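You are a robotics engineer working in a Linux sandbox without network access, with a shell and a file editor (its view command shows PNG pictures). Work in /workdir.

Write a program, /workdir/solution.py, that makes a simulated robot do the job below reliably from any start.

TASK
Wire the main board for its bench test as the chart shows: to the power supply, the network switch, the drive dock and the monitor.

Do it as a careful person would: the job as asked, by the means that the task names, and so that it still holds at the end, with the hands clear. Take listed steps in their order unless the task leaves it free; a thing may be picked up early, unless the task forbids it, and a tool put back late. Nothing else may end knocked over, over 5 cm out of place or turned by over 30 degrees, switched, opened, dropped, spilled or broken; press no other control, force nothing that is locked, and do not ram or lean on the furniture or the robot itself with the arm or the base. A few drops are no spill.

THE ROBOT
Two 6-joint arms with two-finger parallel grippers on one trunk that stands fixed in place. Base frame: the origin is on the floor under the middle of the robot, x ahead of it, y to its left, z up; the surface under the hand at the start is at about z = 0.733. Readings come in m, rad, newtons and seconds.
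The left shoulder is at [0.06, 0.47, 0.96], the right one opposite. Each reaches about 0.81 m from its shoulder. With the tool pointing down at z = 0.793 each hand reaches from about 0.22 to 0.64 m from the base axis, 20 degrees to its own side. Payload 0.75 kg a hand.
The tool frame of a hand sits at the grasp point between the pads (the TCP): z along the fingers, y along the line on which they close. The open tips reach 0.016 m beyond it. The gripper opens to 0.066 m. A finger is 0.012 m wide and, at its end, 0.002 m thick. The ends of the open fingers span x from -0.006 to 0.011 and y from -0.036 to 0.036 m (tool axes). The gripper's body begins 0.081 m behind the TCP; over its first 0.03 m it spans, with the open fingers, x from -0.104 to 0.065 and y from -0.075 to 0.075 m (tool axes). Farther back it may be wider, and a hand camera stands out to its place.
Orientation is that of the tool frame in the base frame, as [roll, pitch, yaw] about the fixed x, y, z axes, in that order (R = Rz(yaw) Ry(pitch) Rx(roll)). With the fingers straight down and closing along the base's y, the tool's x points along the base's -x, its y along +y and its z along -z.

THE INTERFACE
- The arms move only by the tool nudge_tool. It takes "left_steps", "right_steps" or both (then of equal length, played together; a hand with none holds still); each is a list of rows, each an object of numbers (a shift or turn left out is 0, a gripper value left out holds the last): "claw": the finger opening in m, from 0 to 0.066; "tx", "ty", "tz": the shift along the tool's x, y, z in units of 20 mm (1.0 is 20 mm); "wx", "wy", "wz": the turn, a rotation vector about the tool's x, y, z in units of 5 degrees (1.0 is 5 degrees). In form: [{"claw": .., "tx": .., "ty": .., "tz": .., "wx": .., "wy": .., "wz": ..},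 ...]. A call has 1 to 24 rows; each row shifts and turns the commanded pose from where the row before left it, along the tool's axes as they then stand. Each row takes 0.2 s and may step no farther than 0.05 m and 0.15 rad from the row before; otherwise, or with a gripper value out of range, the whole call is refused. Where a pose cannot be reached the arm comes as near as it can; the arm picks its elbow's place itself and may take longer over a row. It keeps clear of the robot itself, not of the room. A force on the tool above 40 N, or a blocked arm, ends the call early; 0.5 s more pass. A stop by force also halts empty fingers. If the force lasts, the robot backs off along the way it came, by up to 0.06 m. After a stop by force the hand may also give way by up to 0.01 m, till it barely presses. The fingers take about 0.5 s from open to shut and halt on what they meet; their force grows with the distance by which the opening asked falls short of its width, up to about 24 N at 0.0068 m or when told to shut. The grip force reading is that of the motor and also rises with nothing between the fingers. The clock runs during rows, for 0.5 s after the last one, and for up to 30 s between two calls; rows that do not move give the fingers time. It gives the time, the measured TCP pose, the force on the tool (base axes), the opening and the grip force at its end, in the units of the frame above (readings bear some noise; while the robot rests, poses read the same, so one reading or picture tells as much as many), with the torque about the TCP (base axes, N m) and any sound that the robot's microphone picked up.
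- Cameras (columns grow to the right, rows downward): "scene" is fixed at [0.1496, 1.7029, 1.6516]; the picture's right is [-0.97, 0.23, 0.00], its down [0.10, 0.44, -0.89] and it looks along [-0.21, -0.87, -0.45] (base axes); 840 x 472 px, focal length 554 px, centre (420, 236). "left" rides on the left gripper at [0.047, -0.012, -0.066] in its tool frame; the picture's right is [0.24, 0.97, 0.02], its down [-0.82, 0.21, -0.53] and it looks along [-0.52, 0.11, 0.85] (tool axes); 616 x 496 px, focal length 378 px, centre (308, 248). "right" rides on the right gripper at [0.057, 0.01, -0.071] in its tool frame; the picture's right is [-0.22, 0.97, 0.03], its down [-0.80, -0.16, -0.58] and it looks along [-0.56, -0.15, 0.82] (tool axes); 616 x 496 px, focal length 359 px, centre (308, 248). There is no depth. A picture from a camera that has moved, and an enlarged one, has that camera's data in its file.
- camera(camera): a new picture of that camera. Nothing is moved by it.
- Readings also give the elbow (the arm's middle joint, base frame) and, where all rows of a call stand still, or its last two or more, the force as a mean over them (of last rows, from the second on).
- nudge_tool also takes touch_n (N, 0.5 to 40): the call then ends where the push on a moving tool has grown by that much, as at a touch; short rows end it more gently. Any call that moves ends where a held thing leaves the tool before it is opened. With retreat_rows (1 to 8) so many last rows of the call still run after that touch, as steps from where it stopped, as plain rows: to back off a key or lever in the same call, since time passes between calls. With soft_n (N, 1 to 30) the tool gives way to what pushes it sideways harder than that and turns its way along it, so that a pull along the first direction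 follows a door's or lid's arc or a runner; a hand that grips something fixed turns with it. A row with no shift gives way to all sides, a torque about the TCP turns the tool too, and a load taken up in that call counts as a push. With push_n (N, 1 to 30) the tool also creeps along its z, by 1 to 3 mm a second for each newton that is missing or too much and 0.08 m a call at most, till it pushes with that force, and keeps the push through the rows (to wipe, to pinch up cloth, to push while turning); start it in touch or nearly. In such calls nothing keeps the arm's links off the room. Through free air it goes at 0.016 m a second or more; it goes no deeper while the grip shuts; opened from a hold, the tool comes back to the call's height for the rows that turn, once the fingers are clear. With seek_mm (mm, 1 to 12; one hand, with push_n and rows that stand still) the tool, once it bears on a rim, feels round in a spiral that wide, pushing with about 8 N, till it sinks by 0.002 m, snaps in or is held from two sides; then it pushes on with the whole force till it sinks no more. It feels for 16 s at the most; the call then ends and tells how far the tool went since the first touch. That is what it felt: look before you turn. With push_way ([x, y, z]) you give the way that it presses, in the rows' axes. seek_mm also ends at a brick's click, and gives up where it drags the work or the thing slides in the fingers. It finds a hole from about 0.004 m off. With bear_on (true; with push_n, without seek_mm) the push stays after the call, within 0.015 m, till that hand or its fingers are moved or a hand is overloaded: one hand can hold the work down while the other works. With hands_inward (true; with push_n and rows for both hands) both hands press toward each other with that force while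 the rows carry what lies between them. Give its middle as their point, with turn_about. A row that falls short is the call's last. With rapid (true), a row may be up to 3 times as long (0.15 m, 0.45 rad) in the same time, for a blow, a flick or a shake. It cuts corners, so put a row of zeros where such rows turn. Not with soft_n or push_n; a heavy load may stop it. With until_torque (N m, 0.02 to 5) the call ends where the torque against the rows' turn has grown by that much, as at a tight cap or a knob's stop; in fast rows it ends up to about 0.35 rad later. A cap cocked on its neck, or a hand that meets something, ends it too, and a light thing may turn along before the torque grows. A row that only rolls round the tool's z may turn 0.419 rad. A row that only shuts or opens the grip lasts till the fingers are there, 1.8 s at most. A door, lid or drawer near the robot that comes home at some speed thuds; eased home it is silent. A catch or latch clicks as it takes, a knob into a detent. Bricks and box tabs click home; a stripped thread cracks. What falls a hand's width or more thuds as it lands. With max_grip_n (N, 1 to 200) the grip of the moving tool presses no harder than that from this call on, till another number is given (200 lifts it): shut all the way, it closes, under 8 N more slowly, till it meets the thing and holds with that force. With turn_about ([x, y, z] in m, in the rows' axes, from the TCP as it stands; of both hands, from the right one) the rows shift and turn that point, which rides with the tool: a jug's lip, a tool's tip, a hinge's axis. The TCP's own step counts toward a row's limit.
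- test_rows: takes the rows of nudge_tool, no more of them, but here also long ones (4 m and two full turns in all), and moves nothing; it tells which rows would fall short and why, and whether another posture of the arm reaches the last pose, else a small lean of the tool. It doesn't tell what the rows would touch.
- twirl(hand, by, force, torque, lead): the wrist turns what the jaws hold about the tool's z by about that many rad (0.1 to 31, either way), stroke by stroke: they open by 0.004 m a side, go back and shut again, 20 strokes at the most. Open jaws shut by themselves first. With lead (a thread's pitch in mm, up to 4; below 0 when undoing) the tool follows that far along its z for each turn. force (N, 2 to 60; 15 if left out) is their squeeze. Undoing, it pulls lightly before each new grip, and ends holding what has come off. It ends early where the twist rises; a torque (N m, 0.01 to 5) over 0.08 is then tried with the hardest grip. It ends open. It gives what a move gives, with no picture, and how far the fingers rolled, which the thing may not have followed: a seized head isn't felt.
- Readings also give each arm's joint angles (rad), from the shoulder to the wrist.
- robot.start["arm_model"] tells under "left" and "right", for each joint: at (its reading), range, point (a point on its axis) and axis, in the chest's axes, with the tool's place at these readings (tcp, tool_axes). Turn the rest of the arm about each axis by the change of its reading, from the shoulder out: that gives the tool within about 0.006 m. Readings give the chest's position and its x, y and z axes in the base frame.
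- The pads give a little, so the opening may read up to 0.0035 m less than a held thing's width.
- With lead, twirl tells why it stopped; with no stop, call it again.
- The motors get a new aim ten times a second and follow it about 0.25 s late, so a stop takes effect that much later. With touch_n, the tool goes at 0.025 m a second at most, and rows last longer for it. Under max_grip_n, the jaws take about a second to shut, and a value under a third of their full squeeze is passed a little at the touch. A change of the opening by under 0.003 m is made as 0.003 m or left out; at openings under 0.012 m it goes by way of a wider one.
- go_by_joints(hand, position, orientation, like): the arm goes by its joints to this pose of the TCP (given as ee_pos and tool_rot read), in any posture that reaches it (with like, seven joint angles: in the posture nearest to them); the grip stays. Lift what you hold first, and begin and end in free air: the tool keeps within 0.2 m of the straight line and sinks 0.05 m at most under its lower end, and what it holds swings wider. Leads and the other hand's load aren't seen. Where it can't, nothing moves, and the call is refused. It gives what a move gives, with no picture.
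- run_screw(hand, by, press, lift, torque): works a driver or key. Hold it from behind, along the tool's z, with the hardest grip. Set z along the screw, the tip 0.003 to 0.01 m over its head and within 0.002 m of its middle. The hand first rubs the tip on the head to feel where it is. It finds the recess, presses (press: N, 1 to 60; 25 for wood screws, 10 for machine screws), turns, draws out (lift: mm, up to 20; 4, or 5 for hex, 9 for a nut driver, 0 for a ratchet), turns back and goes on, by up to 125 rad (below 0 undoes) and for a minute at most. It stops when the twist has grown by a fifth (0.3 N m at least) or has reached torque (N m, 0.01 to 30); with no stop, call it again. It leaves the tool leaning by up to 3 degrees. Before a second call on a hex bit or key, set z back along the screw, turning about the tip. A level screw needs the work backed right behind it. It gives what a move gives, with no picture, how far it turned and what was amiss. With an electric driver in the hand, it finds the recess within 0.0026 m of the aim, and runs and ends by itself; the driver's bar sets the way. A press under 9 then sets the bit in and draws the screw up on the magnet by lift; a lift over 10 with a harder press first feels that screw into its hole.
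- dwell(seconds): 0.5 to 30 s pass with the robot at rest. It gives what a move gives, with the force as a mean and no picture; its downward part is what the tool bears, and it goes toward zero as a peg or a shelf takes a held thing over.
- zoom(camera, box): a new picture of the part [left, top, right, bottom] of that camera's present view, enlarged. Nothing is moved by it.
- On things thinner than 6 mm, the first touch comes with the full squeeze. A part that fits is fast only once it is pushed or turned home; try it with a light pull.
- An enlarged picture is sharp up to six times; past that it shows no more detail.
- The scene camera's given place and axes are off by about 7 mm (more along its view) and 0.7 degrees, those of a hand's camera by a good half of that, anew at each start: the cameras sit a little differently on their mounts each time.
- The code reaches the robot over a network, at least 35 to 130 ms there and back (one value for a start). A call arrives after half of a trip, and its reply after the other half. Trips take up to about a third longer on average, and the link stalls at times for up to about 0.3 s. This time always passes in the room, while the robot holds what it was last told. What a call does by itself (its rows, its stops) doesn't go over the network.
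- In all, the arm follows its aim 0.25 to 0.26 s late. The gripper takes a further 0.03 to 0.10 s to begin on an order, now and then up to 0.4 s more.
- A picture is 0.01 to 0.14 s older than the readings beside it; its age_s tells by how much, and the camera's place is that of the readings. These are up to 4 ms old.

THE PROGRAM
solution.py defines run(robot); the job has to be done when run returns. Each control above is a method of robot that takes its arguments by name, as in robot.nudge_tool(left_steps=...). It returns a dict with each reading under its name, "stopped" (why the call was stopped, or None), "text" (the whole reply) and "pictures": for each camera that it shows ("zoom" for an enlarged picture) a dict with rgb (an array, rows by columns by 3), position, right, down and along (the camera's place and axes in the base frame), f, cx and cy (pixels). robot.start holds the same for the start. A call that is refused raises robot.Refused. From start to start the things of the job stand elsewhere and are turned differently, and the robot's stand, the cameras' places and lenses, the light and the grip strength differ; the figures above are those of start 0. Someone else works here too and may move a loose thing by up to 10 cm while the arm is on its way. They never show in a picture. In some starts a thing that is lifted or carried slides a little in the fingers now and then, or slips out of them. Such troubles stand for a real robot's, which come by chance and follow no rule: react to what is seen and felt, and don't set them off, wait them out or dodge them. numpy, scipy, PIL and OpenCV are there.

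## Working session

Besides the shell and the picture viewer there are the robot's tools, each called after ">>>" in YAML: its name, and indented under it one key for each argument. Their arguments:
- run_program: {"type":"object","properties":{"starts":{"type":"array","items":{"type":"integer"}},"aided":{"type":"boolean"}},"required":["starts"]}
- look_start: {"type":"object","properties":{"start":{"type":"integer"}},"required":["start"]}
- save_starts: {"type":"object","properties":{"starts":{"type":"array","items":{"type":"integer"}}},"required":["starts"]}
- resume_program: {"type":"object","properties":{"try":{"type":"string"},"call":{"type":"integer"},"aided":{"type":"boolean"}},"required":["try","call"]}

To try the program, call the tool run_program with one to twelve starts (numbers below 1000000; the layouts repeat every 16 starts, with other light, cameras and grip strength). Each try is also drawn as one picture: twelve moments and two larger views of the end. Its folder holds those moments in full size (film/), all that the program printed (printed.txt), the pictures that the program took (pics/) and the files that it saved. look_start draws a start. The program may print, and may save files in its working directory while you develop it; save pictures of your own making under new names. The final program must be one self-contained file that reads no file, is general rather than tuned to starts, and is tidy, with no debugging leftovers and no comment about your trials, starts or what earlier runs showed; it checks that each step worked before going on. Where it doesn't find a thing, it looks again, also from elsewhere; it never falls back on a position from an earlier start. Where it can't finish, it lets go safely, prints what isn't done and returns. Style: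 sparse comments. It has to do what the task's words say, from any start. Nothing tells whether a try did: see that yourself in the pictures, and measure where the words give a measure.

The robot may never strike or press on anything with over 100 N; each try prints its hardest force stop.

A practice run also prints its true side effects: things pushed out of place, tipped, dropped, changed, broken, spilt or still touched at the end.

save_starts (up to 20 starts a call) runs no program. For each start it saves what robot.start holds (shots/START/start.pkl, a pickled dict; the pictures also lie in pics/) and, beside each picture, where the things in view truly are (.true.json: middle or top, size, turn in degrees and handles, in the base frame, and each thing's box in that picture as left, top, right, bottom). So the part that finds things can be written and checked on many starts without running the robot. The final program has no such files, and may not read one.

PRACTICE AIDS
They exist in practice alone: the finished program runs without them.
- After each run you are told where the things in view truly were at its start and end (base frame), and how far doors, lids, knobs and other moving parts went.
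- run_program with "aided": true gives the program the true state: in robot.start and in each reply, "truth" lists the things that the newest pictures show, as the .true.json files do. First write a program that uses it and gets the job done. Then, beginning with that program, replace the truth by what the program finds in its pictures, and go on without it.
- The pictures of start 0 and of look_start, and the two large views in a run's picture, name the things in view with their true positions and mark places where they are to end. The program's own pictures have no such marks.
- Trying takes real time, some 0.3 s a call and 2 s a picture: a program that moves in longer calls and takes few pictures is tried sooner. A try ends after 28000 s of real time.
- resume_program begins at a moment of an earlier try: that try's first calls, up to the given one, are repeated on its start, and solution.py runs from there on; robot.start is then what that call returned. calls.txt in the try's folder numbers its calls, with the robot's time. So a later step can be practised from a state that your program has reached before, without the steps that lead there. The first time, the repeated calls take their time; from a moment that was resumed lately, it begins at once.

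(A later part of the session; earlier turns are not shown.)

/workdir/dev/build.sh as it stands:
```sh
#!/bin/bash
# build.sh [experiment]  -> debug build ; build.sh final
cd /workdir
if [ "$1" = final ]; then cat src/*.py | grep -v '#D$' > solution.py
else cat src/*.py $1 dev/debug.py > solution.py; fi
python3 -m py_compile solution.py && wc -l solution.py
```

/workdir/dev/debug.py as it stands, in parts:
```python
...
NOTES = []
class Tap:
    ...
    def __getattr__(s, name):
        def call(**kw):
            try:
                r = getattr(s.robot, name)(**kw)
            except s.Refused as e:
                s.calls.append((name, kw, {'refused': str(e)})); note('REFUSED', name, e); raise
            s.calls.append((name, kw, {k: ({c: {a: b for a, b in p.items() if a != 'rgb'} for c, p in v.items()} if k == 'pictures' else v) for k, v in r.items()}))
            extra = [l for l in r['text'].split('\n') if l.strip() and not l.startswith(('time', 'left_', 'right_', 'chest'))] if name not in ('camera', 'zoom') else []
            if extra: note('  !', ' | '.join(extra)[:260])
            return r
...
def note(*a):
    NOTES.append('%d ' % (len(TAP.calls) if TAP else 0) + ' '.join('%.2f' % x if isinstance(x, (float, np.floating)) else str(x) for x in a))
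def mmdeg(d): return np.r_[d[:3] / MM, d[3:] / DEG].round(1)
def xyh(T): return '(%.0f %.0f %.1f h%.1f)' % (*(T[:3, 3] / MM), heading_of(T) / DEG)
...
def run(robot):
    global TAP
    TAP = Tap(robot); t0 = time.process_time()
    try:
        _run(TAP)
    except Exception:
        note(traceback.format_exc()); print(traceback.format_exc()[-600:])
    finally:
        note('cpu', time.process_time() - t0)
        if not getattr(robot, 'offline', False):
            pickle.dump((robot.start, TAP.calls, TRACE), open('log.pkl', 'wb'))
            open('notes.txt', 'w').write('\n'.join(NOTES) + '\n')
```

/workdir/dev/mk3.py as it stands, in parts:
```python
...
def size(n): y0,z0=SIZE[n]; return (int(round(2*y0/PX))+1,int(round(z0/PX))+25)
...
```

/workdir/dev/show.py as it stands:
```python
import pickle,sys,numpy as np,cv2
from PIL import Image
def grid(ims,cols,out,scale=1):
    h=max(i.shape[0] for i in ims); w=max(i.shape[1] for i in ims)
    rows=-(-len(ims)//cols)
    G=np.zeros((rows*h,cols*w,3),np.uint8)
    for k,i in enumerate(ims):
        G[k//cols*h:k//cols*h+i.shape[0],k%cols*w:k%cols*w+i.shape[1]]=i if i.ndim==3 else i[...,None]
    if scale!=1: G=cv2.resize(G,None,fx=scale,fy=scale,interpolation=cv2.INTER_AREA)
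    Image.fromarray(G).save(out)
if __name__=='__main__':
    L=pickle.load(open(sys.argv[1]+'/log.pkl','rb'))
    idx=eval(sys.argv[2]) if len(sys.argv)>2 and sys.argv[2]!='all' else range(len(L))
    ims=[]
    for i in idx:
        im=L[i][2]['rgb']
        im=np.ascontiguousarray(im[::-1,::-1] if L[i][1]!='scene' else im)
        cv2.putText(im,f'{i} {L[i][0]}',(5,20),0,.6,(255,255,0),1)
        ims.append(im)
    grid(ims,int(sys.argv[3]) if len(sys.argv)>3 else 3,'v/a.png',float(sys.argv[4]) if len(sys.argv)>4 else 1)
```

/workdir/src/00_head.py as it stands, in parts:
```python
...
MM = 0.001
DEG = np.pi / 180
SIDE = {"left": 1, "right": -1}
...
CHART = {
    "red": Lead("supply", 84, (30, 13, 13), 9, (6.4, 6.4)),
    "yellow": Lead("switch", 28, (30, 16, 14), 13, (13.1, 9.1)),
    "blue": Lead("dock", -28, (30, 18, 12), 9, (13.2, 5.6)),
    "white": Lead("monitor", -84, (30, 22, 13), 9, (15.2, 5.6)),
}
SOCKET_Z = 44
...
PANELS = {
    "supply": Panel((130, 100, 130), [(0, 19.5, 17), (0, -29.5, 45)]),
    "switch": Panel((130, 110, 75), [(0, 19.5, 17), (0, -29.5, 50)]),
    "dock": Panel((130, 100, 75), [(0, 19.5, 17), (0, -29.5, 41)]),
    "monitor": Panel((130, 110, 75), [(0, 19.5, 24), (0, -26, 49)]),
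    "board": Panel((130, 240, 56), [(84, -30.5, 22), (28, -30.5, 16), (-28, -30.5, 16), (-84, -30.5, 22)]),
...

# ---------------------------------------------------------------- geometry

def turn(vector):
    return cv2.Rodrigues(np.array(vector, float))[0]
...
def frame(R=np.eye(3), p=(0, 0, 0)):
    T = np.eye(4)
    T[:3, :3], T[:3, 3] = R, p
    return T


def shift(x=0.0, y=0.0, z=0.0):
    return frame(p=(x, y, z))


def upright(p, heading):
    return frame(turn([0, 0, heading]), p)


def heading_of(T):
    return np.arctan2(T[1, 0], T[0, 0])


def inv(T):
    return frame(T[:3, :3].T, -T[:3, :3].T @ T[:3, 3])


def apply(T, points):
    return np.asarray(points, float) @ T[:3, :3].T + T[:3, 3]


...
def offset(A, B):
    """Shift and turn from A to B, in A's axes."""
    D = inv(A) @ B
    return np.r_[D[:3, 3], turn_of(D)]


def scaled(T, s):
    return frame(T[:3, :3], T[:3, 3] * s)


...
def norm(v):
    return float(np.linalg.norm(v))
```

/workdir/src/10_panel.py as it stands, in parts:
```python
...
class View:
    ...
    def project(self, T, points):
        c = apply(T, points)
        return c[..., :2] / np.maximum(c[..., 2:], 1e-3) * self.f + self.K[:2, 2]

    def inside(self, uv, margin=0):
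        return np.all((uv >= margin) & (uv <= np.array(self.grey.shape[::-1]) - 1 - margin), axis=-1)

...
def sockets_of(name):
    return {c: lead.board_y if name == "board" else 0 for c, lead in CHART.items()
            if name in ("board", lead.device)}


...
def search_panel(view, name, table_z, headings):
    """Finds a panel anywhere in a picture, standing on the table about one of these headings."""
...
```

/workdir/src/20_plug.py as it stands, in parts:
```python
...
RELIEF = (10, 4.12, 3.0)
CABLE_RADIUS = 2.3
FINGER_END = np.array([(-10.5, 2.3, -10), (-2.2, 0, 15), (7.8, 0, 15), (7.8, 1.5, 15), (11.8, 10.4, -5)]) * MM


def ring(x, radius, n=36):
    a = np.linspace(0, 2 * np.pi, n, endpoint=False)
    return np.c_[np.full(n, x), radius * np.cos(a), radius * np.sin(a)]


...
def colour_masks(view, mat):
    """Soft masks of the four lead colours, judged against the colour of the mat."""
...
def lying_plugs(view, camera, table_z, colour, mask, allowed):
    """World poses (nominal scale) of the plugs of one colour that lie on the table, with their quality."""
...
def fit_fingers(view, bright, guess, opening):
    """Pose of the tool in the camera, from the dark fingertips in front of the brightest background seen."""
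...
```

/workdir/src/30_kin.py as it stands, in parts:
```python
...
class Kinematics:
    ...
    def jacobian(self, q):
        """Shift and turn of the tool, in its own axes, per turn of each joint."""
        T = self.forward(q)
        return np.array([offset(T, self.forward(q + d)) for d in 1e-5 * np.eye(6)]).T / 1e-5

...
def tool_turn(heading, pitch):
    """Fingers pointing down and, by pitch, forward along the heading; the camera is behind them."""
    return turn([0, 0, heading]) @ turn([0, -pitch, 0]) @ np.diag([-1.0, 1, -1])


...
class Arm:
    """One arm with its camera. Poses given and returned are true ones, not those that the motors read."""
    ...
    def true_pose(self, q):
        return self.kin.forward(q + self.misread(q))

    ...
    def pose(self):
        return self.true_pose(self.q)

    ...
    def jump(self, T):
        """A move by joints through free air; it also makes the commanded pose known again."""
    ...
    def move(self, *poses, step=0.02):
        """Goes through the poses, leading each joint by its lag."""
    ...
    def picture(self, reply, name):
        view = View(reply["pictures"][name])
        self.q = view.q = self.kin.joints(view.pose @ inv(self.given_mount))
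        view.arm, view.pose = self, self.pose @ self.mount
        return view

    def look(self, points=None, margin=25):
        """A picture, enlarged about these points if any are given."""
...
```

>>> run_program:
  starts: [1,4,6]
  aided: true

```text
start 1: the program ran to its end; ended at 56 s after 40 calls; force stops 0; side effects: none; picture: runs/008_start1/film.png
truly, at the start (base frame, m): red lead middle [0.274, 0.239, 0.735]; red plug middle [0.382, 0.298, 0.741], turned -80.0 degrees; red plug middle [0.399, 0.21, 0.741], turned -86.0 degrees; yellow lead middle [0.334, 0.068, 0.739]; yellow plug middle [0.479, 0.12, 0.741], turned -80.0 degrees; yellow plug middle [0.42, 0.012, 0.741], turned -84.0 degrees; blue lead middle [0.282, -0.053, 0.737]; blue plug middle [0.382, -0.047, 0.74], turned -119.0 degrees; blue plug middle [0.402, -0.116, 0.74], turned -91.0 degrees; white lead middle [0.325, -0.256, 0.737]; white plug middle [0.455, -0.277, 0.741], turned -122.0 degrees; white plug middle [0.397, -0.351, 0.741], turned -102.0 degrees; network switch middle [0.608, 0.134, 0.77], turned -107.0 degrees; drive dock middle [0.585, -0.263, 0.793], turned -96.0 degrees; main board test rig middle [0.582, -0.062, 0.761], turned -100.0 degrees; bench power supply middle [0.61, 0.299, 0.796], turned -132.0 degrees
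truly, at the end (base frame, m): red lead middle [0.274, 0.239, 0.735]; red plug middle [0.382, 0.298, 0.741], turned -80.0 degrees; red plug middle [0.399, 0.21, 0.741], turned -86.0 degrees; yellow lead middle [0.334, 0.068, 0.739]; yellow plug middle [0.479, 0.12, 0.741], turned -80.0 degrees; yellow plug middle [0.42, 0.012, 0.741], turned -84.0 degrees; blue lead middle [0.282, -0.053, 0.737]; blue plug middle [0.382, -0.047, 0.74], turned -119.0 degrees; blue plug middle [0.402, -0.116, 0.74], turned -91.0 degrees; white lead middle [0.325, -0.256, 0.737]; white plug middle [0.455, -0.277, 0.741], turned -122.0 degrees; white plug middle [0.397, -0.351, 0.741], turned -102.0 degrees; test monitor middle [0.557, -0.396, 0.831], turned -97.0 degrees; wireless card middle [0.566, 0.524, 0.748], turned -96.0 degrees; bench power supply middle [0.61, 0.299, 0.796], turned -132.0 degrees; drive dock middle [0.585, -0.263, 0.793], turned -96.0 degrees

start 4: the program ran to its end; ended at 57 s after 40 calls; force stops 0; side effects: none; picture: runs/008_start4/film.png
truly, at the start (base frame, m): red lead middle [0.322, 0.199, 0.746]; red plug middle [0.448, 0.246, 0.75], turned -91.0 degrees; red plug middle [0.43, 0.168, 0.75], turned -73.0 degrees; yellow lead middle [0.314, -0.029, 0.746]; yellow plug middle [0.398, 0.067, 0.75], turned -61.0 degrees; yellow plug middle [0.44, -0.011, 0.751], turned -59.0 degrees; blue lead middle [0.358, -0.055, 0.747]; blue plug middle [0.487, -0.105, 0.749], turned -127.0 degrees; blue plug middle [0.4, -0.166, 0.749], turned -135.0 degrees; white lead middle [0.364, -0.338, 0.746]; white plug middle [0.458, -0.243, 0.75], turned -65.0 degrees; white plug middle [0.474, -0.319, 0.75], turned -55.0 degrees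; drive dock middle [0.599, -0.296, 0.804], turned -92.0 degrees; test monitor middle [0.588, -0.434, 0.843], turned -88.0 degrees; main board test rig middle [0.607, -0.096, 0.771], turned -89.0 degrees; network switch middle [0.59, 0.114, 0.78], turned -87.0 degrees
truly, at the end (base frame, m): red lead middle [0.322, 0.199, 0.746]; red plug middle [0.448, 0.246, 0.75], turned -91.0 degrees; red plug middle [0.43, 0.168, 0.75], turned -73.0 degrees; yellow lead middle [0.314, -0.029, 0.746]; yellow plug middle [0.398, 0.067, 0.75], turned -61.0 degrees; yellow plug middle [0.44, -0.011, 0.751], turned -59.0 degrees; blue lead middle [0.358, -0.055, 0.747]; blue plug middle [0.487, -0.105, 0.749], turned -127.0 degrees; blue plug middle [0.4, -0.166, 0.749], turned -135.0 degrees; white lead middle [0.364, -0.338, 0.746]; white plug middle [0.458, -0.243, 0.75], turned -65.0 degrees; white plug middle [0.474, -0.319, 0.75], turned -55.0 degrees; bench power supply middle [0.54, 0.279, 0.807], turned -37.0 degrees; test monitor middle [0.588, -0.434, 0.843], turned -88.0 degrees; green memory card middle [0.507, 0.564, 0.756], turned -90.0 degrees; drive dock middle [0.599, -0.296, 0.804], turned -92.0 degrees

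start 6: the program ran to its end; ended at 57 s after 40 calls; force stops 0; side effects: none; picture: runs/008_start6/film.png
truly, at the start (base frame, m): red lead middle [0.265, 0.288, 0.748]; red plug middle [0.399, 0.24, 0.753], turned -123.0 degrees; red plug middle [0.316, 0.194, 0.753], turned -118.0 degrees; yellow lead middle [0.312, 0.081, 0.75]; yellow plug middle [0.426, 0.139, 0.753], turned -83.0 degrees; yellow plug middle [0.436, 0.05, 0.753], turned -85.0 degrees; blue lead middle [0.254, -0.017, 0.75]; blue plug middle [0.372, 0.004, 0.753], turned -108.0 degrees; blue plug middle [0.365, -0.081, 0.752], turned -100.0 degrees; white lead middle [0.262, -0.273, 0.749]; white plug middle [0.353, -0.182, 0.753], turned -60.0 degrees; white plug middle [0.385, -0.27, 0.753], turned -75.0 degrees; network switch middle [0.571, 0.162, 0.783], turned -99.0 degrees; main board test rig middle [0.556, -0.042, 0.774], turned -102.0 degrees; drive dock middle [0.532, -0.233, 0.807], turned -99.0 degrees; bench power supply middle [0.573, 0.362, 0.81], turned -124.0 degrees
truly, at the end (base frame, m): red lead middle [0.265, 0.288, 0.748]; red plug middle [0.399, 0.24, 0.753], turned -123.0 degrees; red plug middle [0.316, 0.194, 0.753], turned -118.0 degrees; yellow lead middle [0.312, 0.081, 0.75]; yellow plug middle [0.426, 0.139, 0.753], turned -83.0 degrees; yellow plug middle [0.436, 0.05, 0.753], turned -85.0 degrees; blue lead middle [0.254, -0.017, 0.75]; blue plug middle [0.372, 0.004, 0.753], turned -108.0 degrees; blue plug middle [0.365, -0.081, 0.752], turned -100.0 degrees; white lead middle [0.262, -0.273, 0.749]; white plug middle [0.353, -0.182, 0.753], turned -60.0 degrees; white plug middle [0.385, -0.27, 0.753], turned -75.0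 degrees; test monitor middle [0.535, -0.379, 0.847], turned -96.0 degrees; bench power supply middle [0.573, 0.362, 0.81], turned -124.0 degrees; drive dock middle [0.532, -0.233, 0.807], turned -99.0 degrees; green memory card middle [0.535, 0.621, 0.759], turned -96.0 degrees
```

```bash
cd /workdir && cat >> dev/lib.py <<'E'
from PIL import Image
import os
if 'run' not in globals(): run=None
exec(open('/workdir/dev/debug.py').read())
class Replay:
    offline=True
    class Refused(Exception): pass
    class End(BaseException): pass
    def __init__(s,d,stop=None):
        s.d=d; s.start,s.calls,s.trace=pickle.load(open(d+'/log.pkl','rb')); s.k=0; s.stop=stop or len(s.calls)
    def reply(s,k):
        name,kw,r=s.calls[k]; r=dict(r)
        if 'refused' in r: raise s.Refused(r['refused'])
        r['pictures']={c:dict(p,rgb=np.array(Image.open(f'{s.d}/pics/{k+1:03d}_{c}.png').convert('RGB'))) for c,p in r.get('pictures',{}).items()}
        return r
    def __getattr__(s,name):
        def call(**kw):
            if s.k>=s.stop or s.calls[s.k][0]!=name: raise s.End(s.k)
            s.k+=1; return s.reply(s.k-1)
        return call
    def truth(s,k):
        for j in range(k-1,-1,-1):
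            t=s.calls[j][2].get('truth')
            if t: return t['things'] if isinstance(t,dict) else t
LAY=pickle.load(open('/workdir/dev/lay.pkl','rb'))
E
cat > dev/pics.py <<'E'
import sys,glob,numpy as np,cv2
from PIL import Image
from show import grid
d=sys.argv[1]; want=eval(sys.argv[2]); ims=[]
for f in sorted(glob.glob(d+'/pics/*.png'),key=lambda f:int(f.split('/')[-1].split('_')[0])):
    n=f.split('/')[-1][:-4]; k=int(n.split('_')[0])
    if k in want:
        im=np.array(Image.open(f).convert('RGB')); im=np.ascontiguousarray(im if 'scene' in n else im[::-1,::-1])
        cv2.putText(im,n,(5,28),0,1,(255,255,0),2); ims.append(im)
grid(ims,int(sys.argv[3]),'v/a.png',float(sys.argv[4]))
E
python3 dev/pics.py runs/008_start4 'range(1,22)' 3 0.7; cat runs/008_start4/notes.txt | head -12
```

```text
cat: runs/008_start4/notes.txt: No such file or directory
```

View /workdir/v/a.png

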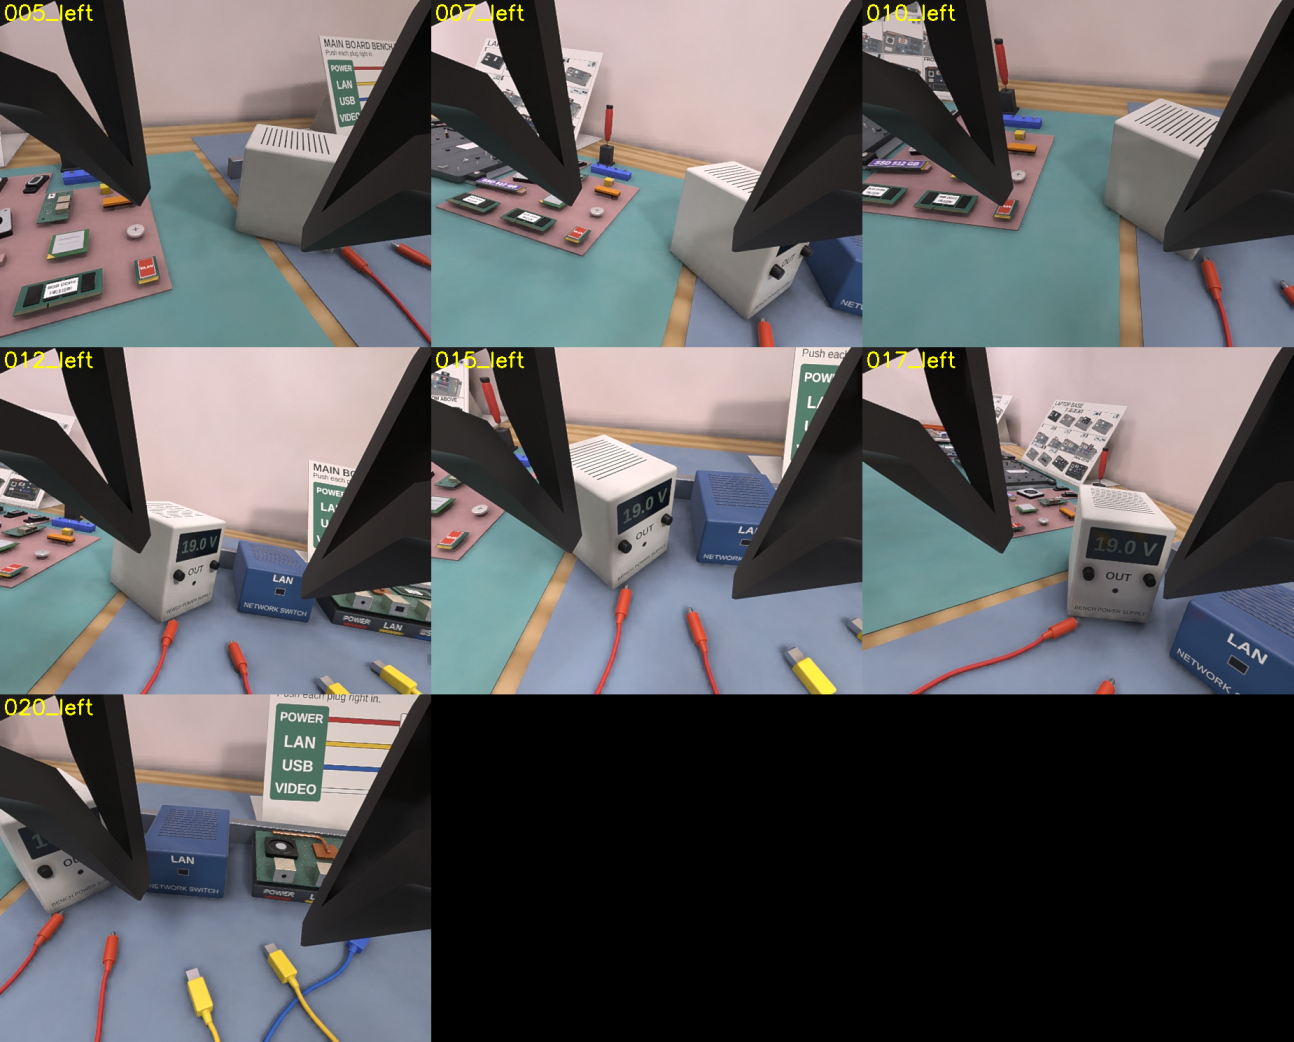

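```bash
cd /workdir && ls runs/008_start4; cat runs/008_start4/printed.txt | tail; head -12 runs/008_start4/calls.txt; python3 -c "
import pickle
s,c,t=pickle.load(open('runs/008_start4/log.pkl','rb'))
for n,kw,r in c[:8]: print(n,[len(v) for v in kw.values()],list(r['pictures']),[l for l in r['text'].split('\n') if not l.startswith(('left_','right_','chest'))])
" | cut -c1-400
```

```text
calls.txt
film
film.png
pics
printed.txt
solution.py
1 1.4 s go_by_joints
2 3.3 s go_by_joints
3 5.9 s nudge_tool
4 6.0 s camera
5 10.0 s nudge_tool
6 10.1 s camera
7 12.1 s nudge_tool
8 12.2 s camera
9 15.4 s nudge_tool
10 15.5 s camera
11 17.9 s nudge_tool
12 18.0 s cameraTraceback (most recent call last):
  File "<string>", line 3, in <module>
    s,c,t=pickle.load(open('runs/008_start4/log.pkl','rb'))
                      ~~~~^^^^^^^^^^^^^^^^^^^^^^^^^^^^^^^^
FileNotFoundError: [Errno 2] No such file or directory: 'runs/008_start4/log.pkl'
```

```bash
cd /workdir && sed -i "s/if not getattr(robot, 'offline', False):/if type(robot).__name__ != 'Replay':/" dev/debug.py && python3 - <<'E'
s=open('dev/lib.py').read()
s=s.replace("s.k=0; s.stop","s.files=picfiles(d); s.k=0; s.stop").replace("Image.open(f'{s.d}/pics/{k+1:03d}_{c}.png')","Image.open(s.files[k+1])").replace("from show import grid","from show import grid,picfiles")
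open('dev/lib.py','w').write(s)
s=open('dev/show.py').read()
s=s.replace("if __name__","""def picfiles(d):
    import glob
    F=sorted((int(f.split('/')[-1].split('_')[0]),f) for f in glob.glob(d+'/pics/*.png'))
    F=[f for n,f in F if n>0]
    K=[int(l.split()[0]) for l in open(d+'/calls.txt') if l.split()[3] in('camera','zoom')]
    return dict(zip(K,F))
if __name__""")
open('dev/show.py','w').write(s)
open('dev/pics.py','w').write('''import sys,glob,numpy as np,cv2
from PIL import Image
from show import grid,picfiles
d=sys.argv[1]; want=eval(sys.argv[2]); ims=[]
for k,f in picfiles(d).items():
    if k in want:
        im=np.array(Image.open(f).convert('RGB')); im=np.ascontiguousarray(im if 'scene' in f else im[::-1,::-1])
        cv2.putText(im,str(k),(5,28),0,1,(255,255,0),2); ims.append(im)
grid(ims,int(sys.argv[3]),'v/a.png',float(sys.argv[4]))
''')
E
cat > dev/e6.py <<'E'

SURVEY = [(0.38, 0.46, 0.93, -42, 22), (0.33, 0.36, 0.93, -7, 10), (0.29, 0.24, 0.92, -7, 34), (0.33, 0.20, 0.93, -7, 8),
          (0.37, 0.16, 0.92, 40, 28), (0.33, 0.05, 0.93, -7, 8), (0.36, 0.10, 0.90, -40, 28), (0.30, 0.02, 0.90, -7, 36)]
def run(robot):
    arms = {h: Arm(robot, h) for h in SIDE}
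    for h in ('right', 'left'):
        arms[h].jump(frame(tool_turn(0, 0), (0.33, SIDE[h] * 0.42, 0.98)))
    for h, arm in arms.items():
        s = SIDE[h]
        for x, y, z, hd, p in SURVEY:
            arm.move(frame(tool_turn(s * hd * DEG, p * DEG), (x, s * y, z)), step=0.03)
            arm.look()
            note(h, arm.q)
        arm.jump(frame(tool_turn(0, 0), (0.33, s * 0.42, 0.98)))
E
dev/build.sh dev/e6.py
```

```text
764 solution.py
```

>>> run_program:
  starts: [1,4,6]
  aided: true

```text
start 1: the program ran to its end; ended at 48 s after 36 calls; force stops 0; side effects: none; picture: runs/009_start1/film.png
truly, at the start (base frame, m): red lead middle [0.274, 0.239, 0.735]; red plug middle [0.382, 0.298, 0.741], turned -80.0 degrees; red plug middle [0.399, 0.21, 0.741], turned -86.0 degrees; yellow lead middle [0.334, 0.068, 0.739]; yellow plug middle [0.479, 0.12, 0.741], turned -80.0 degrees; yellow plug middle [0.42, 0.012, 0.741], turned -84.0 degrees; blue lead middle [0.282, -0.053, 0.737]; blue plug middle [0.382, -0.047, 0.74], turned -119.0 degrees; blue plug middle [0.402, -0.116, 0.74], turned -91.0 degrees; white lead middle [0.325, -0.256, 0.737]; white plug middle [0.455, -0.277, 0.741], turned -122.0 degrees; white plug middle [0.397, -0.351, 0.741], turned -102.0 degrees; network switch middle [0.608, 0.134, 0.77], turned -107.0 degrees; drive dock middle [0.585, -0.263, 0.793], turned -96.0 degrees; main board test rig middle [0.582, -0.062, 0.761], turned -100.0 degrees; bench power supply middle [0.61, 0.299, 0.796], turned -132.0 degrees
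truly, at the end (base frame, m): red lead middle [0.274, 0.239, 0.735]; red plug middle [0.382, 0.298, 0.741], turned -80.0 degrees; red plug middle [0.399, 0.21, 0.741], turned -86.0 degrees; yellow lead middle [0.334, 0.068, 0.739]; yellow plug middle [0.479, 0.12, 0.741], turned -80.0 degrees; yellow plug middle [0.42, 0.012, 0.741], turned -84.0 degrees; blue lead middle [0.282, -0.053, 0.737]; blue plug middle [0.382, -0.047, 0.74], turned -119.0 degrees; blue plug middle [0.402, -0.116, 0.74], turned -91.0 degrees; white lead middle [0.325, -0.256, 0.737]; white plug middle [0.455, -0.277, 0.741], turned -122.0 degrees; white plug middle [0.397, -0.351, 0.741], turned -102.0 degrees; test monitor middle [0.557, -0.396, 0.831], turned -97.0 degrees; wireless card middle [0.566, 0.524, 0.748], turned -96.0 degrees; bench power supply middle [0.61, 0.299, 0.796], turned -132.0 degrees; drive dock middle [0.585, -0.263, 0.793], turned -96.0 degrees

start 4: the program ran to its end; ended at 49 s after 36 calls; force stops 0; side effects: none; picture: runs/009_start4/film.png
truly, at the start (base frame, m): red lead middle [0.322, 0.199, 0.746]; red plug middle [0.448, 0.246, 0.75], turned -91.0 degrees; red plug middle [0.43, 0.168, 0.75], turned -73.0 degrees; yellow lead middle [0.314, -0.029, 0.746]; yellow plug middle [0.398, 0.067, 0.75], turned -61.0 degrees; yellow plug middle [0.44, -0.011, 0.751], turned -59.0 degrees; blue lead middle [0.358, -0.055, 0.747]; blue plug middle [0.487, -0.105, 0.749], turned -127.0 degrees; blue plug middle [0.4, -0.166, 0.749], turned -135.0 degrees; white lead middle [0.364, -0.338, 0.746]; white plug middle [0.458, -0.243, 0.75], turned -65.0 degrees; white plug middle [0.474, -0.319, 0.75], turned -55.0 degrees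; drive dock middle [0.599, -0.296, 0.804], turned -92.0 degrees; test monitor middle [0.588, -0.434, 0.843], turned -88.0 degrees; main board test rig middle [0.607, -0.096, 0.771], turned -89.0 degrees; network switch middle [0.59, 0.114, 0.78], turned -87.0 degrees
truly, at the end (base frame, m): red lead middle [0.322, 0.199, 0.746]; red plug middle [0.448, 0.246, 0.75], turned -91.0 degrees; red plug middle [0.43, 0.168, 0.75], turned -73.0 degrees; yellow lead middle [0.314, -0.029, 0.746]; yellow plug middle [0.398, 0.067, 0.75], turned -61.0 degrees; yellow plug middle [0.44, -0.011, 0.751], turned -59.0 degrees; blue lead middle [0.358, -0.055, 0.747]; blue plug middle [0.487, -0.105, 0.749], turned -127.0 degrees; blue plug middle [0.4, -0.166, 0.749], turned -135.0 degrees; white lead middle [0.364, -0.338, 0.746]; white plug middle [0.458, -0.243, 0.75], turned -65.0 degrees; white plug middle [0.474, -0.319, 0.75], turned -55.0 degrees; bench power supply middle [0.54, 0.279, 0.807], turned -37.0 degrees; test monitor middle [0.588, -0.434, 0.843], turned -88.0 degrees; green memory card middle [0.507, 0.564, 0.756], turned -90.0 degrees; drive dock middle [0.599, -0.296, 0.804], turned -92.0 degrees

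start 6: the program ran to its end; ended at 49 s after 36 calls; force stops 0; side effects: none; picture: runs/009_start6/film.png
truly, at the start (base frame, m): red lead middle [0.265, 0.288, 0.748]; red plug middle [0.399, 0.24, 0.753], turned -123.0 degrees; red plug middle [0.316, 0.194, 0.753], turned -118.0 degrees; yellow lead middle [0.312, 0.081, 0.75]; yellow plug middle [0.426, 0.139, 0.753], turned -83.0 degrees; yellow plug middle [0.436, 0.05, 0.753], turned -85.0 degrees; blue lead middle [0.254, -0.017, 0.75]; blue plug middle [0.372, 0.004, 0.753], turned -108.0 degrees; blue plug middle [0.365, -0.081, 0.752], turned -100.0 degrees; white lead middle [0.262, -0.273, 0.749]; white plug middle [0.353, -0.182, 0.753], turned -60.0 degrees; white plug middle [0.385, -0.27, 0.753], turned -75.0 degrees; network switch middle [0.571, 0.162, 0.783], turned -99.0 degrees; main board test rig middle [0.556, -0.042, 0.774], turned -102.0 degrees; drive dock middle [0.532, -0.233, 0.807], turned -99.0 degrees; bench power supply middle [0.573, 0.362, 0.81], turned -124.0 degrees
truly, at the end (base frame, m): red lead middle [0.265, 0.288, 0.748]; red plug middle [0.399, 0.24, 0.753], turned -123.0 degrees; red plug middle [0.316, 0.194, 0.753], turned -118.0 degrees; yellow lead middle [0.312, 0.081, 0.75]; yellow plug middle [0.426, 0.139, 0.753], turned -83.0 degrees; yellow plug middle [0.436, 0.05, 0.753], turned -85.0 degrees; blue lead middle [0.254, -0.017, 0.75]; blue plug middle [0.372, 0.004, 0.753], turned -108.0 degrees; blue plug middle [0.365, -0.081, 0.752], turned -100.0 degrees; white lead middle [0.262, -0.273, 0.749]; white plug middle [0.353, -0.182, 0.753], turned -60.0 degrees; white plug middle [0.385, -0.27, 0.753], turned -75.0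 degrees; test monitor middle [0.535, -0.379, 0.847], turned -96.0 degrees; bench power supply middle [0.573, 0.362, 0.81], turned -124.0 degrees; drive dock middle [0.532, -0.233, 0.807], turned -99.0 degrees; green memory card middle [0.535, 0.621, 0.759], turned -96.0 degrees
```

```bash
cd /workdir && cat > src/40_bench.py <<'E'


# ---------------------------------------------------------------- what stands and lies on the bench

# Viewpoints of the left hand, mirrored for the right: x, y, z, heading, pitch.
SURVEY = [(0.38, 0.46, 0.93, -42, 22), (0.33, 0.36, 0.93, -7, 10), (0.29, 0.24, 0.92, -7, 34),
          (0.33, 0.20, 0.93, -7, 8), (0.37, 0.16, 0.92, 40, 28), (0.33, 0.05, 0.93, -7, 8),
          (0.36, 0.10, 0.90, -40, 28), (0.30, 0.02, 0.90, -7, 36)]
REST = (0.30, 0.42, 0.99, 0, 0)
Sighting = namedtuple("Sighting", "view name pose weight")


def viewpoint(arm, x, y, z, heading, pitch):
    side = SIDE[arm.hand]
    return frame(tool_turn(side * heading * DEG, pitch * DEG), (x, side * y, z))


class Bench:
    def __init__(self, robot):
        self.arms = [Arm(robot, hand) for hand in SIDE]
        self.table, self.scale = 0.733, 1.0
        self.panels, self.tips, self.views, self.sightings = {}, {}, [], []

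    def in_view(self, view, T):
        return scaled(inv(view.pose) @ T, 1 / self.scale)

    def in_room(self, view, T):
        return view.pose @ scaled(T, self.scale)

    def standing(self, T):
        return upright((*T[:2, 3], self.table + SOCKET_Z * MM * self.scale), heading_of(T))

    def socket(self, name, colour):
        return self.panels[name] @ shift(y=sockets_of(name)[colour] * MM * self.scale)

    def faces(self, view, name):
        T = self.in_view(view, self.panels[name])
        return view.inside(view.project(T, (0, 0, 0))) and T[:3, 0] @ T[:3, 3] > 0.5 * norm(T[:3, 3])

    def find_panels(self, views):
        views = sorted(views, key=lambda view: -view.pose[2, 2])
        for swing in (0, 20, -20, 40, -40):
            for view in views:
                for name in set(PANELS) - set(self.panels):
                    ahead = np.arctan2(view.pose[1, 2], view.pose[0, 2])
                    fit = search_panel(view, name, self.table, [ahead + swing * DEG])
                    if fit:
                        self.panels[name] = self.standing(self.in_room(view, fit[0]))
        for view in views:
            for name, panel in self.panels.items():
                fit = self.faces(view, name) and search_panel(view, name, self.table, [heading_of(panel)])
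                if fit:
                    J = view.jacobian(*fit[:2]).reshape(-1, 6)
                    scatter = np.diag([0.0004 + 0.002 * fit[0][2, 3]] * 3 + [0.003] * 3) ** 2
                    weight = np.linalg.inv(np.linalg.cholesky(0.25 ** 2 * np.linalg.inv(J.T @ J) + scatter))
                    self.sightings.append(Sighting(view, name, fit[0], weight))

    def find_fingers(self, arm, views):
        bright = np.percentile([view.rgb.max(axis=2) for view in views], 80, axis=0).astype(np.float32)
        T, quality = fit_fingers(arm.lens, bright, inv(arm.given_mount), OPEN)
        if quality > 0.6:
            self.tips[arm] = apply(T, FINGERTIP)

    def calibrate(self):
        """Fits the arms' errors, the table's height, the scale and the panels' places to all sightings."""
        names = list(self.panels)
        usual = np.r_[[0.02] * 3, [0.04] * 3, 0.02, [0.005] * 3, [0.007] * 3]

        def misfit(x):
            self.arms[0].errors, self.arms[1].errors = x[:26].reshape(2, 13) * usual
            self.table, self.scale = x[26:28]
            for name, (px, py, heading) in zip(names, x[28:].reshape(-1, 3)):
                self.panels[name] = self.standing(upright((px, py, 0), heading))
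            for view in self.views:
                view.pose = view.arm.true_pose(view.q) @ view.arm.mount
            seen = [s.weight @ offset(s.pose, self.in_view(s.view, self.panels[s.name])) for s in self.sightings]
            seen = [e / (1 + (norm(e) / 5) ** 2) ** 0.4 for e in seen]
            tips = [(apply(arm.mount, tip) - FINGERTIP) / (0.3 * MM) for arm, tip in self.tips.items()]
            return np.concatenate([x[:26], [(self.scale - 1) / 0.1], *tips, *seen])

        places = [(*T[:2, 3], heading_of(T)) for T in self.panels.values()]
        misfit(least_squares(misfit, np.r_[np.zeros(26), self.table, self.scale, np.ravel(places)],
                             x_scale="jac", max_nfev=60, ftol=1e-5).x)
E
python3 - <<'E'
s=open('src/20_plug.py').read()
s=s.replace("CABLE_RADIUS = 2.3\n","OPEN = 0.066\nFINGERTIP = np.array([2.8, 0, 15]) * MM\n")
open('src/20_plug.py','w').write(s)
E
cat > dev/t.py <<'E'
from lib import *
for st in (1,4,6):
    R=Replay(f'runs/009_start{st}'); B=Bench(R); t=time.time()
    for k,(n,kw,r) in enumerate(R.calls):
        if n=='camera':
            arm=B.arms[kw['camera']=='right']; B.views.append(arm.picture(R.reply(k),arm.hand))
    for arm in B.arms: B.find_fingers(arm,[v for v in B.views if v.arm is arm])
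    B.find_panels(B.views); t1=time.time(); B.calibrate()
    P,PL,s=LAY[st][:3]
    print(st,'t %.1f %.1f'%(t1-t,time.time()-t1),len(B.sightings),'scale %.4f %.4f'%(B.scale,s))
    for n in B.panels: print('  ',n,[sum(x.name==n and x.view.arm is a for x in B.sightings) for a in B.arms],mmdeg(offset(P[n],B.panels[n])))
    print(np.array([norm(x.weight@offset(x.pose,B.in_view(x.view,B.panels[x.name]))) for x in B.sightings]).round(1))
    for a in B.arms: print((a.errors*1e3).round(1))
E
python3 dev/t.py
```

```text
1 t 5.1 1.0 18 scale 0.9401 0.9364
   dock [0, 5] [ 4.  -1.2  1.3  0.   0.  -0.4]
   board [3, 3] [ 5.1 -0.2  1.3  0.   0.  -0.1]
   monitor [0, 2] [ 4.6 -1.9  1.3  0.   0.   0.3]
   switch [4, 0] [ 4.6  0.3  1.3  0.   0.  -0.1]
   supply [1, 0] [6.  3.7 1.3 0.  0.  0.8]
[0.8 0.5 0.6 0.5 0.5 0.8 0.5 1.  1.4 0.6 0.6 1.7 0.6 0.4 0.6 1.  0.4 0.5]
[  4.9  -1.8   1.3   2.2 -36.2  -8.8  -5.3   0.5   2.3  -0.   -9.3  -3.8  -4. ]
[ 17.2   3.7  -2.9 -54.2 -17.3  38.2   1.1  -3.6   2.4  -9.5  -2.6  -6.6  -3.8]
4 t 6.3 0.8 18 scale 0.9767 0.9727
   board [1, 3] [-1.7 -5.1  2.6  0.   0.  -0.7]
   switch [5, 0] [ 0.3 -5.1  2.6  0.   0.  -0.2]
   monitor [0, 3] [-4.8 -4.5  2.6  0.   0.  -0.5]
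   dock [0, 3] [-3.3 -4.6  2.6  0.   0.  -0.7]
   supply [2, 1] [-3.6 -3.7  2.6  0.   0.  -0.8]
[0.3 0.6 0.4 0.8 1.  0.8 0.8 1.  0.7 0.3 1.4 1.2 1.1 0.3 0.8 0.4 0.5 0.9]
[ 20.6   0.6   2.1 -22.1 -30.1 -40.7  -0.   -2.5   3.1 -12.    0.8   3.    4.5]
[-12.8  -2.    3.9  11.2  20.8 -41.7  -5.2  -4.1   1.3  -5.2  12.1   2.1   1.7]
6 t 5.0 0.7 17 scale 0.9780 0.9727
   dock [0, 4] [-4.  -5.4  2.5  0.   0.  -0.1]
   switch [5, 0] [-1.  -4.9  2.5  0.   0.  -0.1]
   monitor [0, 2] [-5.5 -5.9  2.5  0.   0.  -0.7]
   board [3, 2] [-2.2 -4.1  2.5  0.   0.  -0.9]
   supply [1, 0] [ 2.4 -3.5  2.5  0.   0.  -0.2]
[0.6 0.8 1.2 0.7 0.3 0.5 0.4 0.6 0.7 0.7 0.4 0.7 0.5 0.8 0.5 0.4 1. ]
[ 8.8  0.2  1.2  3.4 -9.7 -5.1 -4.6 -0.6 -0.9  0.3 -2.9 -0.2 -0.1]
[  9.3   5.5  -4.8 -49.   36.1  38.4  -4.   -0.5  -0.8   0.2   4.2   0.2   1.6]
```

```bash
cd /workdir && cat >> src/40_bench.py <<'E'

    def survey(self):
        for arm in self.arms:
            arm.jump(viewpoint(arm, *REST))
        for arm in self.arms:
            for spot in SURVEY:
                arm.move(viewpoint(arm, *spot), step=0.03)
                self.views.append(arm.look())
            self.find_fingers(arm, self.views[-len(SURVEY):])
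            arm.move(viewpoint(arm, *REST), step=0.03)
        self.find_panels(self.views)
        self.calibrate()

    def clearance(self, points):
        """Distance of each point from the nearest device; below 0 inside it."""
        gaps = []
        for name, panel in self.panels.items():
            local = apply(inv(panel), points) / (MM * self.scale)
            depth, width, height = PANELS[name].size
            for front, back, half, top in [(0, depth, width / 2, height), *UPPER_PARTS.get(name, [])]:
                d = np.stack([np.maximum(front - local[..., 0], local[..., 0] - back), abs(local[..., 1]) - half,
                              local[..., 2] + SOCKET_Z - top])
                gaps.append(np.linalg.norm(np.maximum(d, 0), axis=0) + np.minimum(d.max(axis=0), 0))
        return np.min(gaps, axis=0) * MM * self.scale

    def in_sight(self, view, points):
        rays = points + np.linspace(0, 0.9, 16)[:, None, None] * (view.pose[:3, 3] - points)
        return self.clearance(rays).min(axis=0, initial=1) > 0

    def mat_colour(self, view):
        spots = np.vstack([apply(panel, [(x, y, 0) for x in np.arange(-0.25, 0, 0.012)
                                         for y in np.linspace(-0.5, 0.5, 12) * PANELS[name].size[1] * MM])
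                           for name, panel in self.panels.items()])
        spots[:, 2] = self.table
        uv = view.project(inv(view.pose), spots)
        uv = uv[view.inside(uv) & self.in_sight(view, spots)].astype(int)
        rgb = view.rgb[uv[:, 1], uv[:, 0]] if len(uv) > 30 else view.rgb[:200:4, ::4].reshape(-1, 3)
        return np.median(rgb[rgb.max(axis=1) >= 0.6 * np.percentile(rgb.max(axis=1), 75)], axis=0)

    def loose_plugs(self, views, colour):
        """The plugs of a colour that lie on the table in these views, the surest first."""
        s, back = self.scale, max(panel[0, 3] for panel in self.panels.values()) + 0.06
        seen = []
        for view in views:
            mask = colour_masks(view, self.mat_colour(view))[colour]
            for T, quality in lying_plugs(view, scaled(view.pose, 1 / s), self.table / s, colour, mask,
                                          lambda p: (p[:, 0] * s < back) & self.in_sight(view, p * s)):
                seen.append((quality - 0.45, scaled(T, s)))
        plugs = []
        for weight, T in sorted(seen, key=lambda item: -item[0]):
            same = [plug for plug in plugs if norm(middle_of(plug[1]) - middle_of(T)) < 0.013]
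            if not same:
                plugs.append([weight, T])
            elif T[:3, 0] @ same[0][1][:3, 0] > 0.9:
                same[0][0] += weight
        note(colour, [(round(w, 2), xyh(T)) for w, T in plugs])  #D
        return [T for weight, T in sorted(plugs, key=lambda item: -item[0]) if weight > 0.1]
E
python3 - <<'E'
s=open('src/00_head.py').read()
s=s.replace("""

# ---------------------------------------------------------------- geometry""","""# What stands out on top: front, back, half width, height.
UPPER_PARTS = {"dock": [(50, 80, 40, 125)], "monitor": [(75, 110, 85, 205)]}


# ---------------------------------------------------------------- geometry""")
open('src/00_head.py','w').write(s)
s=open('src/20_plug.py').read()
s=s.replace("def ring(","def middle_of(plug):\n    return apply(plug, (-15 * MM, 0, 0))\n\n\ndef ring(")
open('src/20_plug.py','w').write(s)
E
cat >> dev/lib.py <<'E'
def surveyed(d):
    R=Replay(d); B=Bench(R); B.survey(); return R,B
E
cat > dev/t.py <<'E'
from lib import *
ims=[]
for st in (1,4,6):
    R=Replay(f'runs/009_start{st}'); B=Bench(R)
    for k,(n,kw,r) in enumerate(R.calls):
        if n=='camera':
            arm=B.arms[kw['camera']=='right']; B.views.append(arm.picture(R.reply(k),arm.hand))
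    for arm in B.arms: B.find_fingers(arm,[v for v in B.views if v.arm is arm])
    B.find_panels(B.views); B.calibrate(); t=time.time()
    for c in CHART: B.loose_plugs(B.views,c)
    print(st,time.time()-t); print('\n'.join(NOTES)); NOTES.clear()
    if st==4:
      for v in (B.views[8],B.views[12],B.views[10],View(R.start['pictures']['scene'])):
        im=v.rgb.astype(np.uint8).copy()
        for name,panel in B.panels.items():
            d,w,h=PANELS[name].size
            for f,b,hw,top in [(0,d,w/2,h),*UPPER_PARTS.get(name,[])]:
                uv=v.project(B.in_view(v,panel),np.array([(f,hw,top-44),(b,hw,top-44),(b,-hw,top-44),(f,-hw,top-44)])*MM)
                cv2.polylines(im,[uv.astype(np.int32)],True,(255,0,255))
        ims.append(im[::-1,::-1] if im.shape[1]<700 else cv2.resize(im[130:378,60:368],None,fx=2,fy=2))
grid(ims,2,'v/a.png')
E
python3 dev/t.py
```

```text
1 6.7037389278411865
0 red [(2.41, '(418 209 741.7 h3.9)'), (1.51, '(401 299 741.6 h10.3)'), (0.14, '(567 652 742.2 h78.0)'), (0.03, '(549 504 742.2 h-95.3)')]
0 yellow [(2.88, '(436 11 742.0 h4.9)'), (2.41, '(496 121 742.2 h11.2)')]
0 blue [(1.69, '(421 -118 741.1 h-1.4)'), (1.04, '(399 -56 740.8 h-30.3)'), (0.16, '(602 192 741.6 h-118.4)')]
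0 white [(1.03, '(416 -356 742.2 h-11.7)'), (0.98, '(471 -286 742.1 h-32.1)'), (0.06, '(546 515 742.0 h169.9)'), (0.02, '(571 660 742.1 h62.4)')]
4 7.666810750961304
0 red [(2.2, '(464 241 751.4 h-1.4)'), (3.14, '(445 167 751.1 h16.6)')]
0 yellow [(3.07, '(410 70 751.7 h29.6)'), (4.89, '(451 -9 751.5 h30.6)')]
0 blue [(2.51, '(498 -118 750.5 h-37.8)'), (2.76, '(408 -180 750.0 h-45.4)'), (0.05, '(627 194 751.6 h23.8)'), (0.02, '(609 197 751.4 h30.4)'), (0.01, '(549 172 751.2 h-120.9)'), (0.01, '(555 165 751.3 h-149.5)')]
0 white [(1.08, '(484 -315 751.4 h34.0)'), (1.94, '(469 -241 751.2 h24.9)'), (0.1, '(528 510 751.8 h-110.4)'), (0.05, '(626 492 751.8 h22.3)'), (0.02, '(545 457 751.9 h-94.2)')]
6 4.706377029418945
0 red [(3.18, '(412 228 753.7 h-33.2)'), (0.1, '(328 184 754.2 h-27.2)')]
0 yellow [(2.18, '(437 136 754.4 h7.0)'), (3.4, '(446 46 754.6 h4.8)')]
0 blue [(1.7, '(377 -88 753.4 h-10.6)'), (1.62, '(384 -5 753.4 h-19.4)'), (0.0, '(543 229 754.0 h-141.2)')]
0 white [(1.1, '(395 -270 754.1 h14.8)'), (0.48, '(362 -178 754.0 h30.4)')]
```

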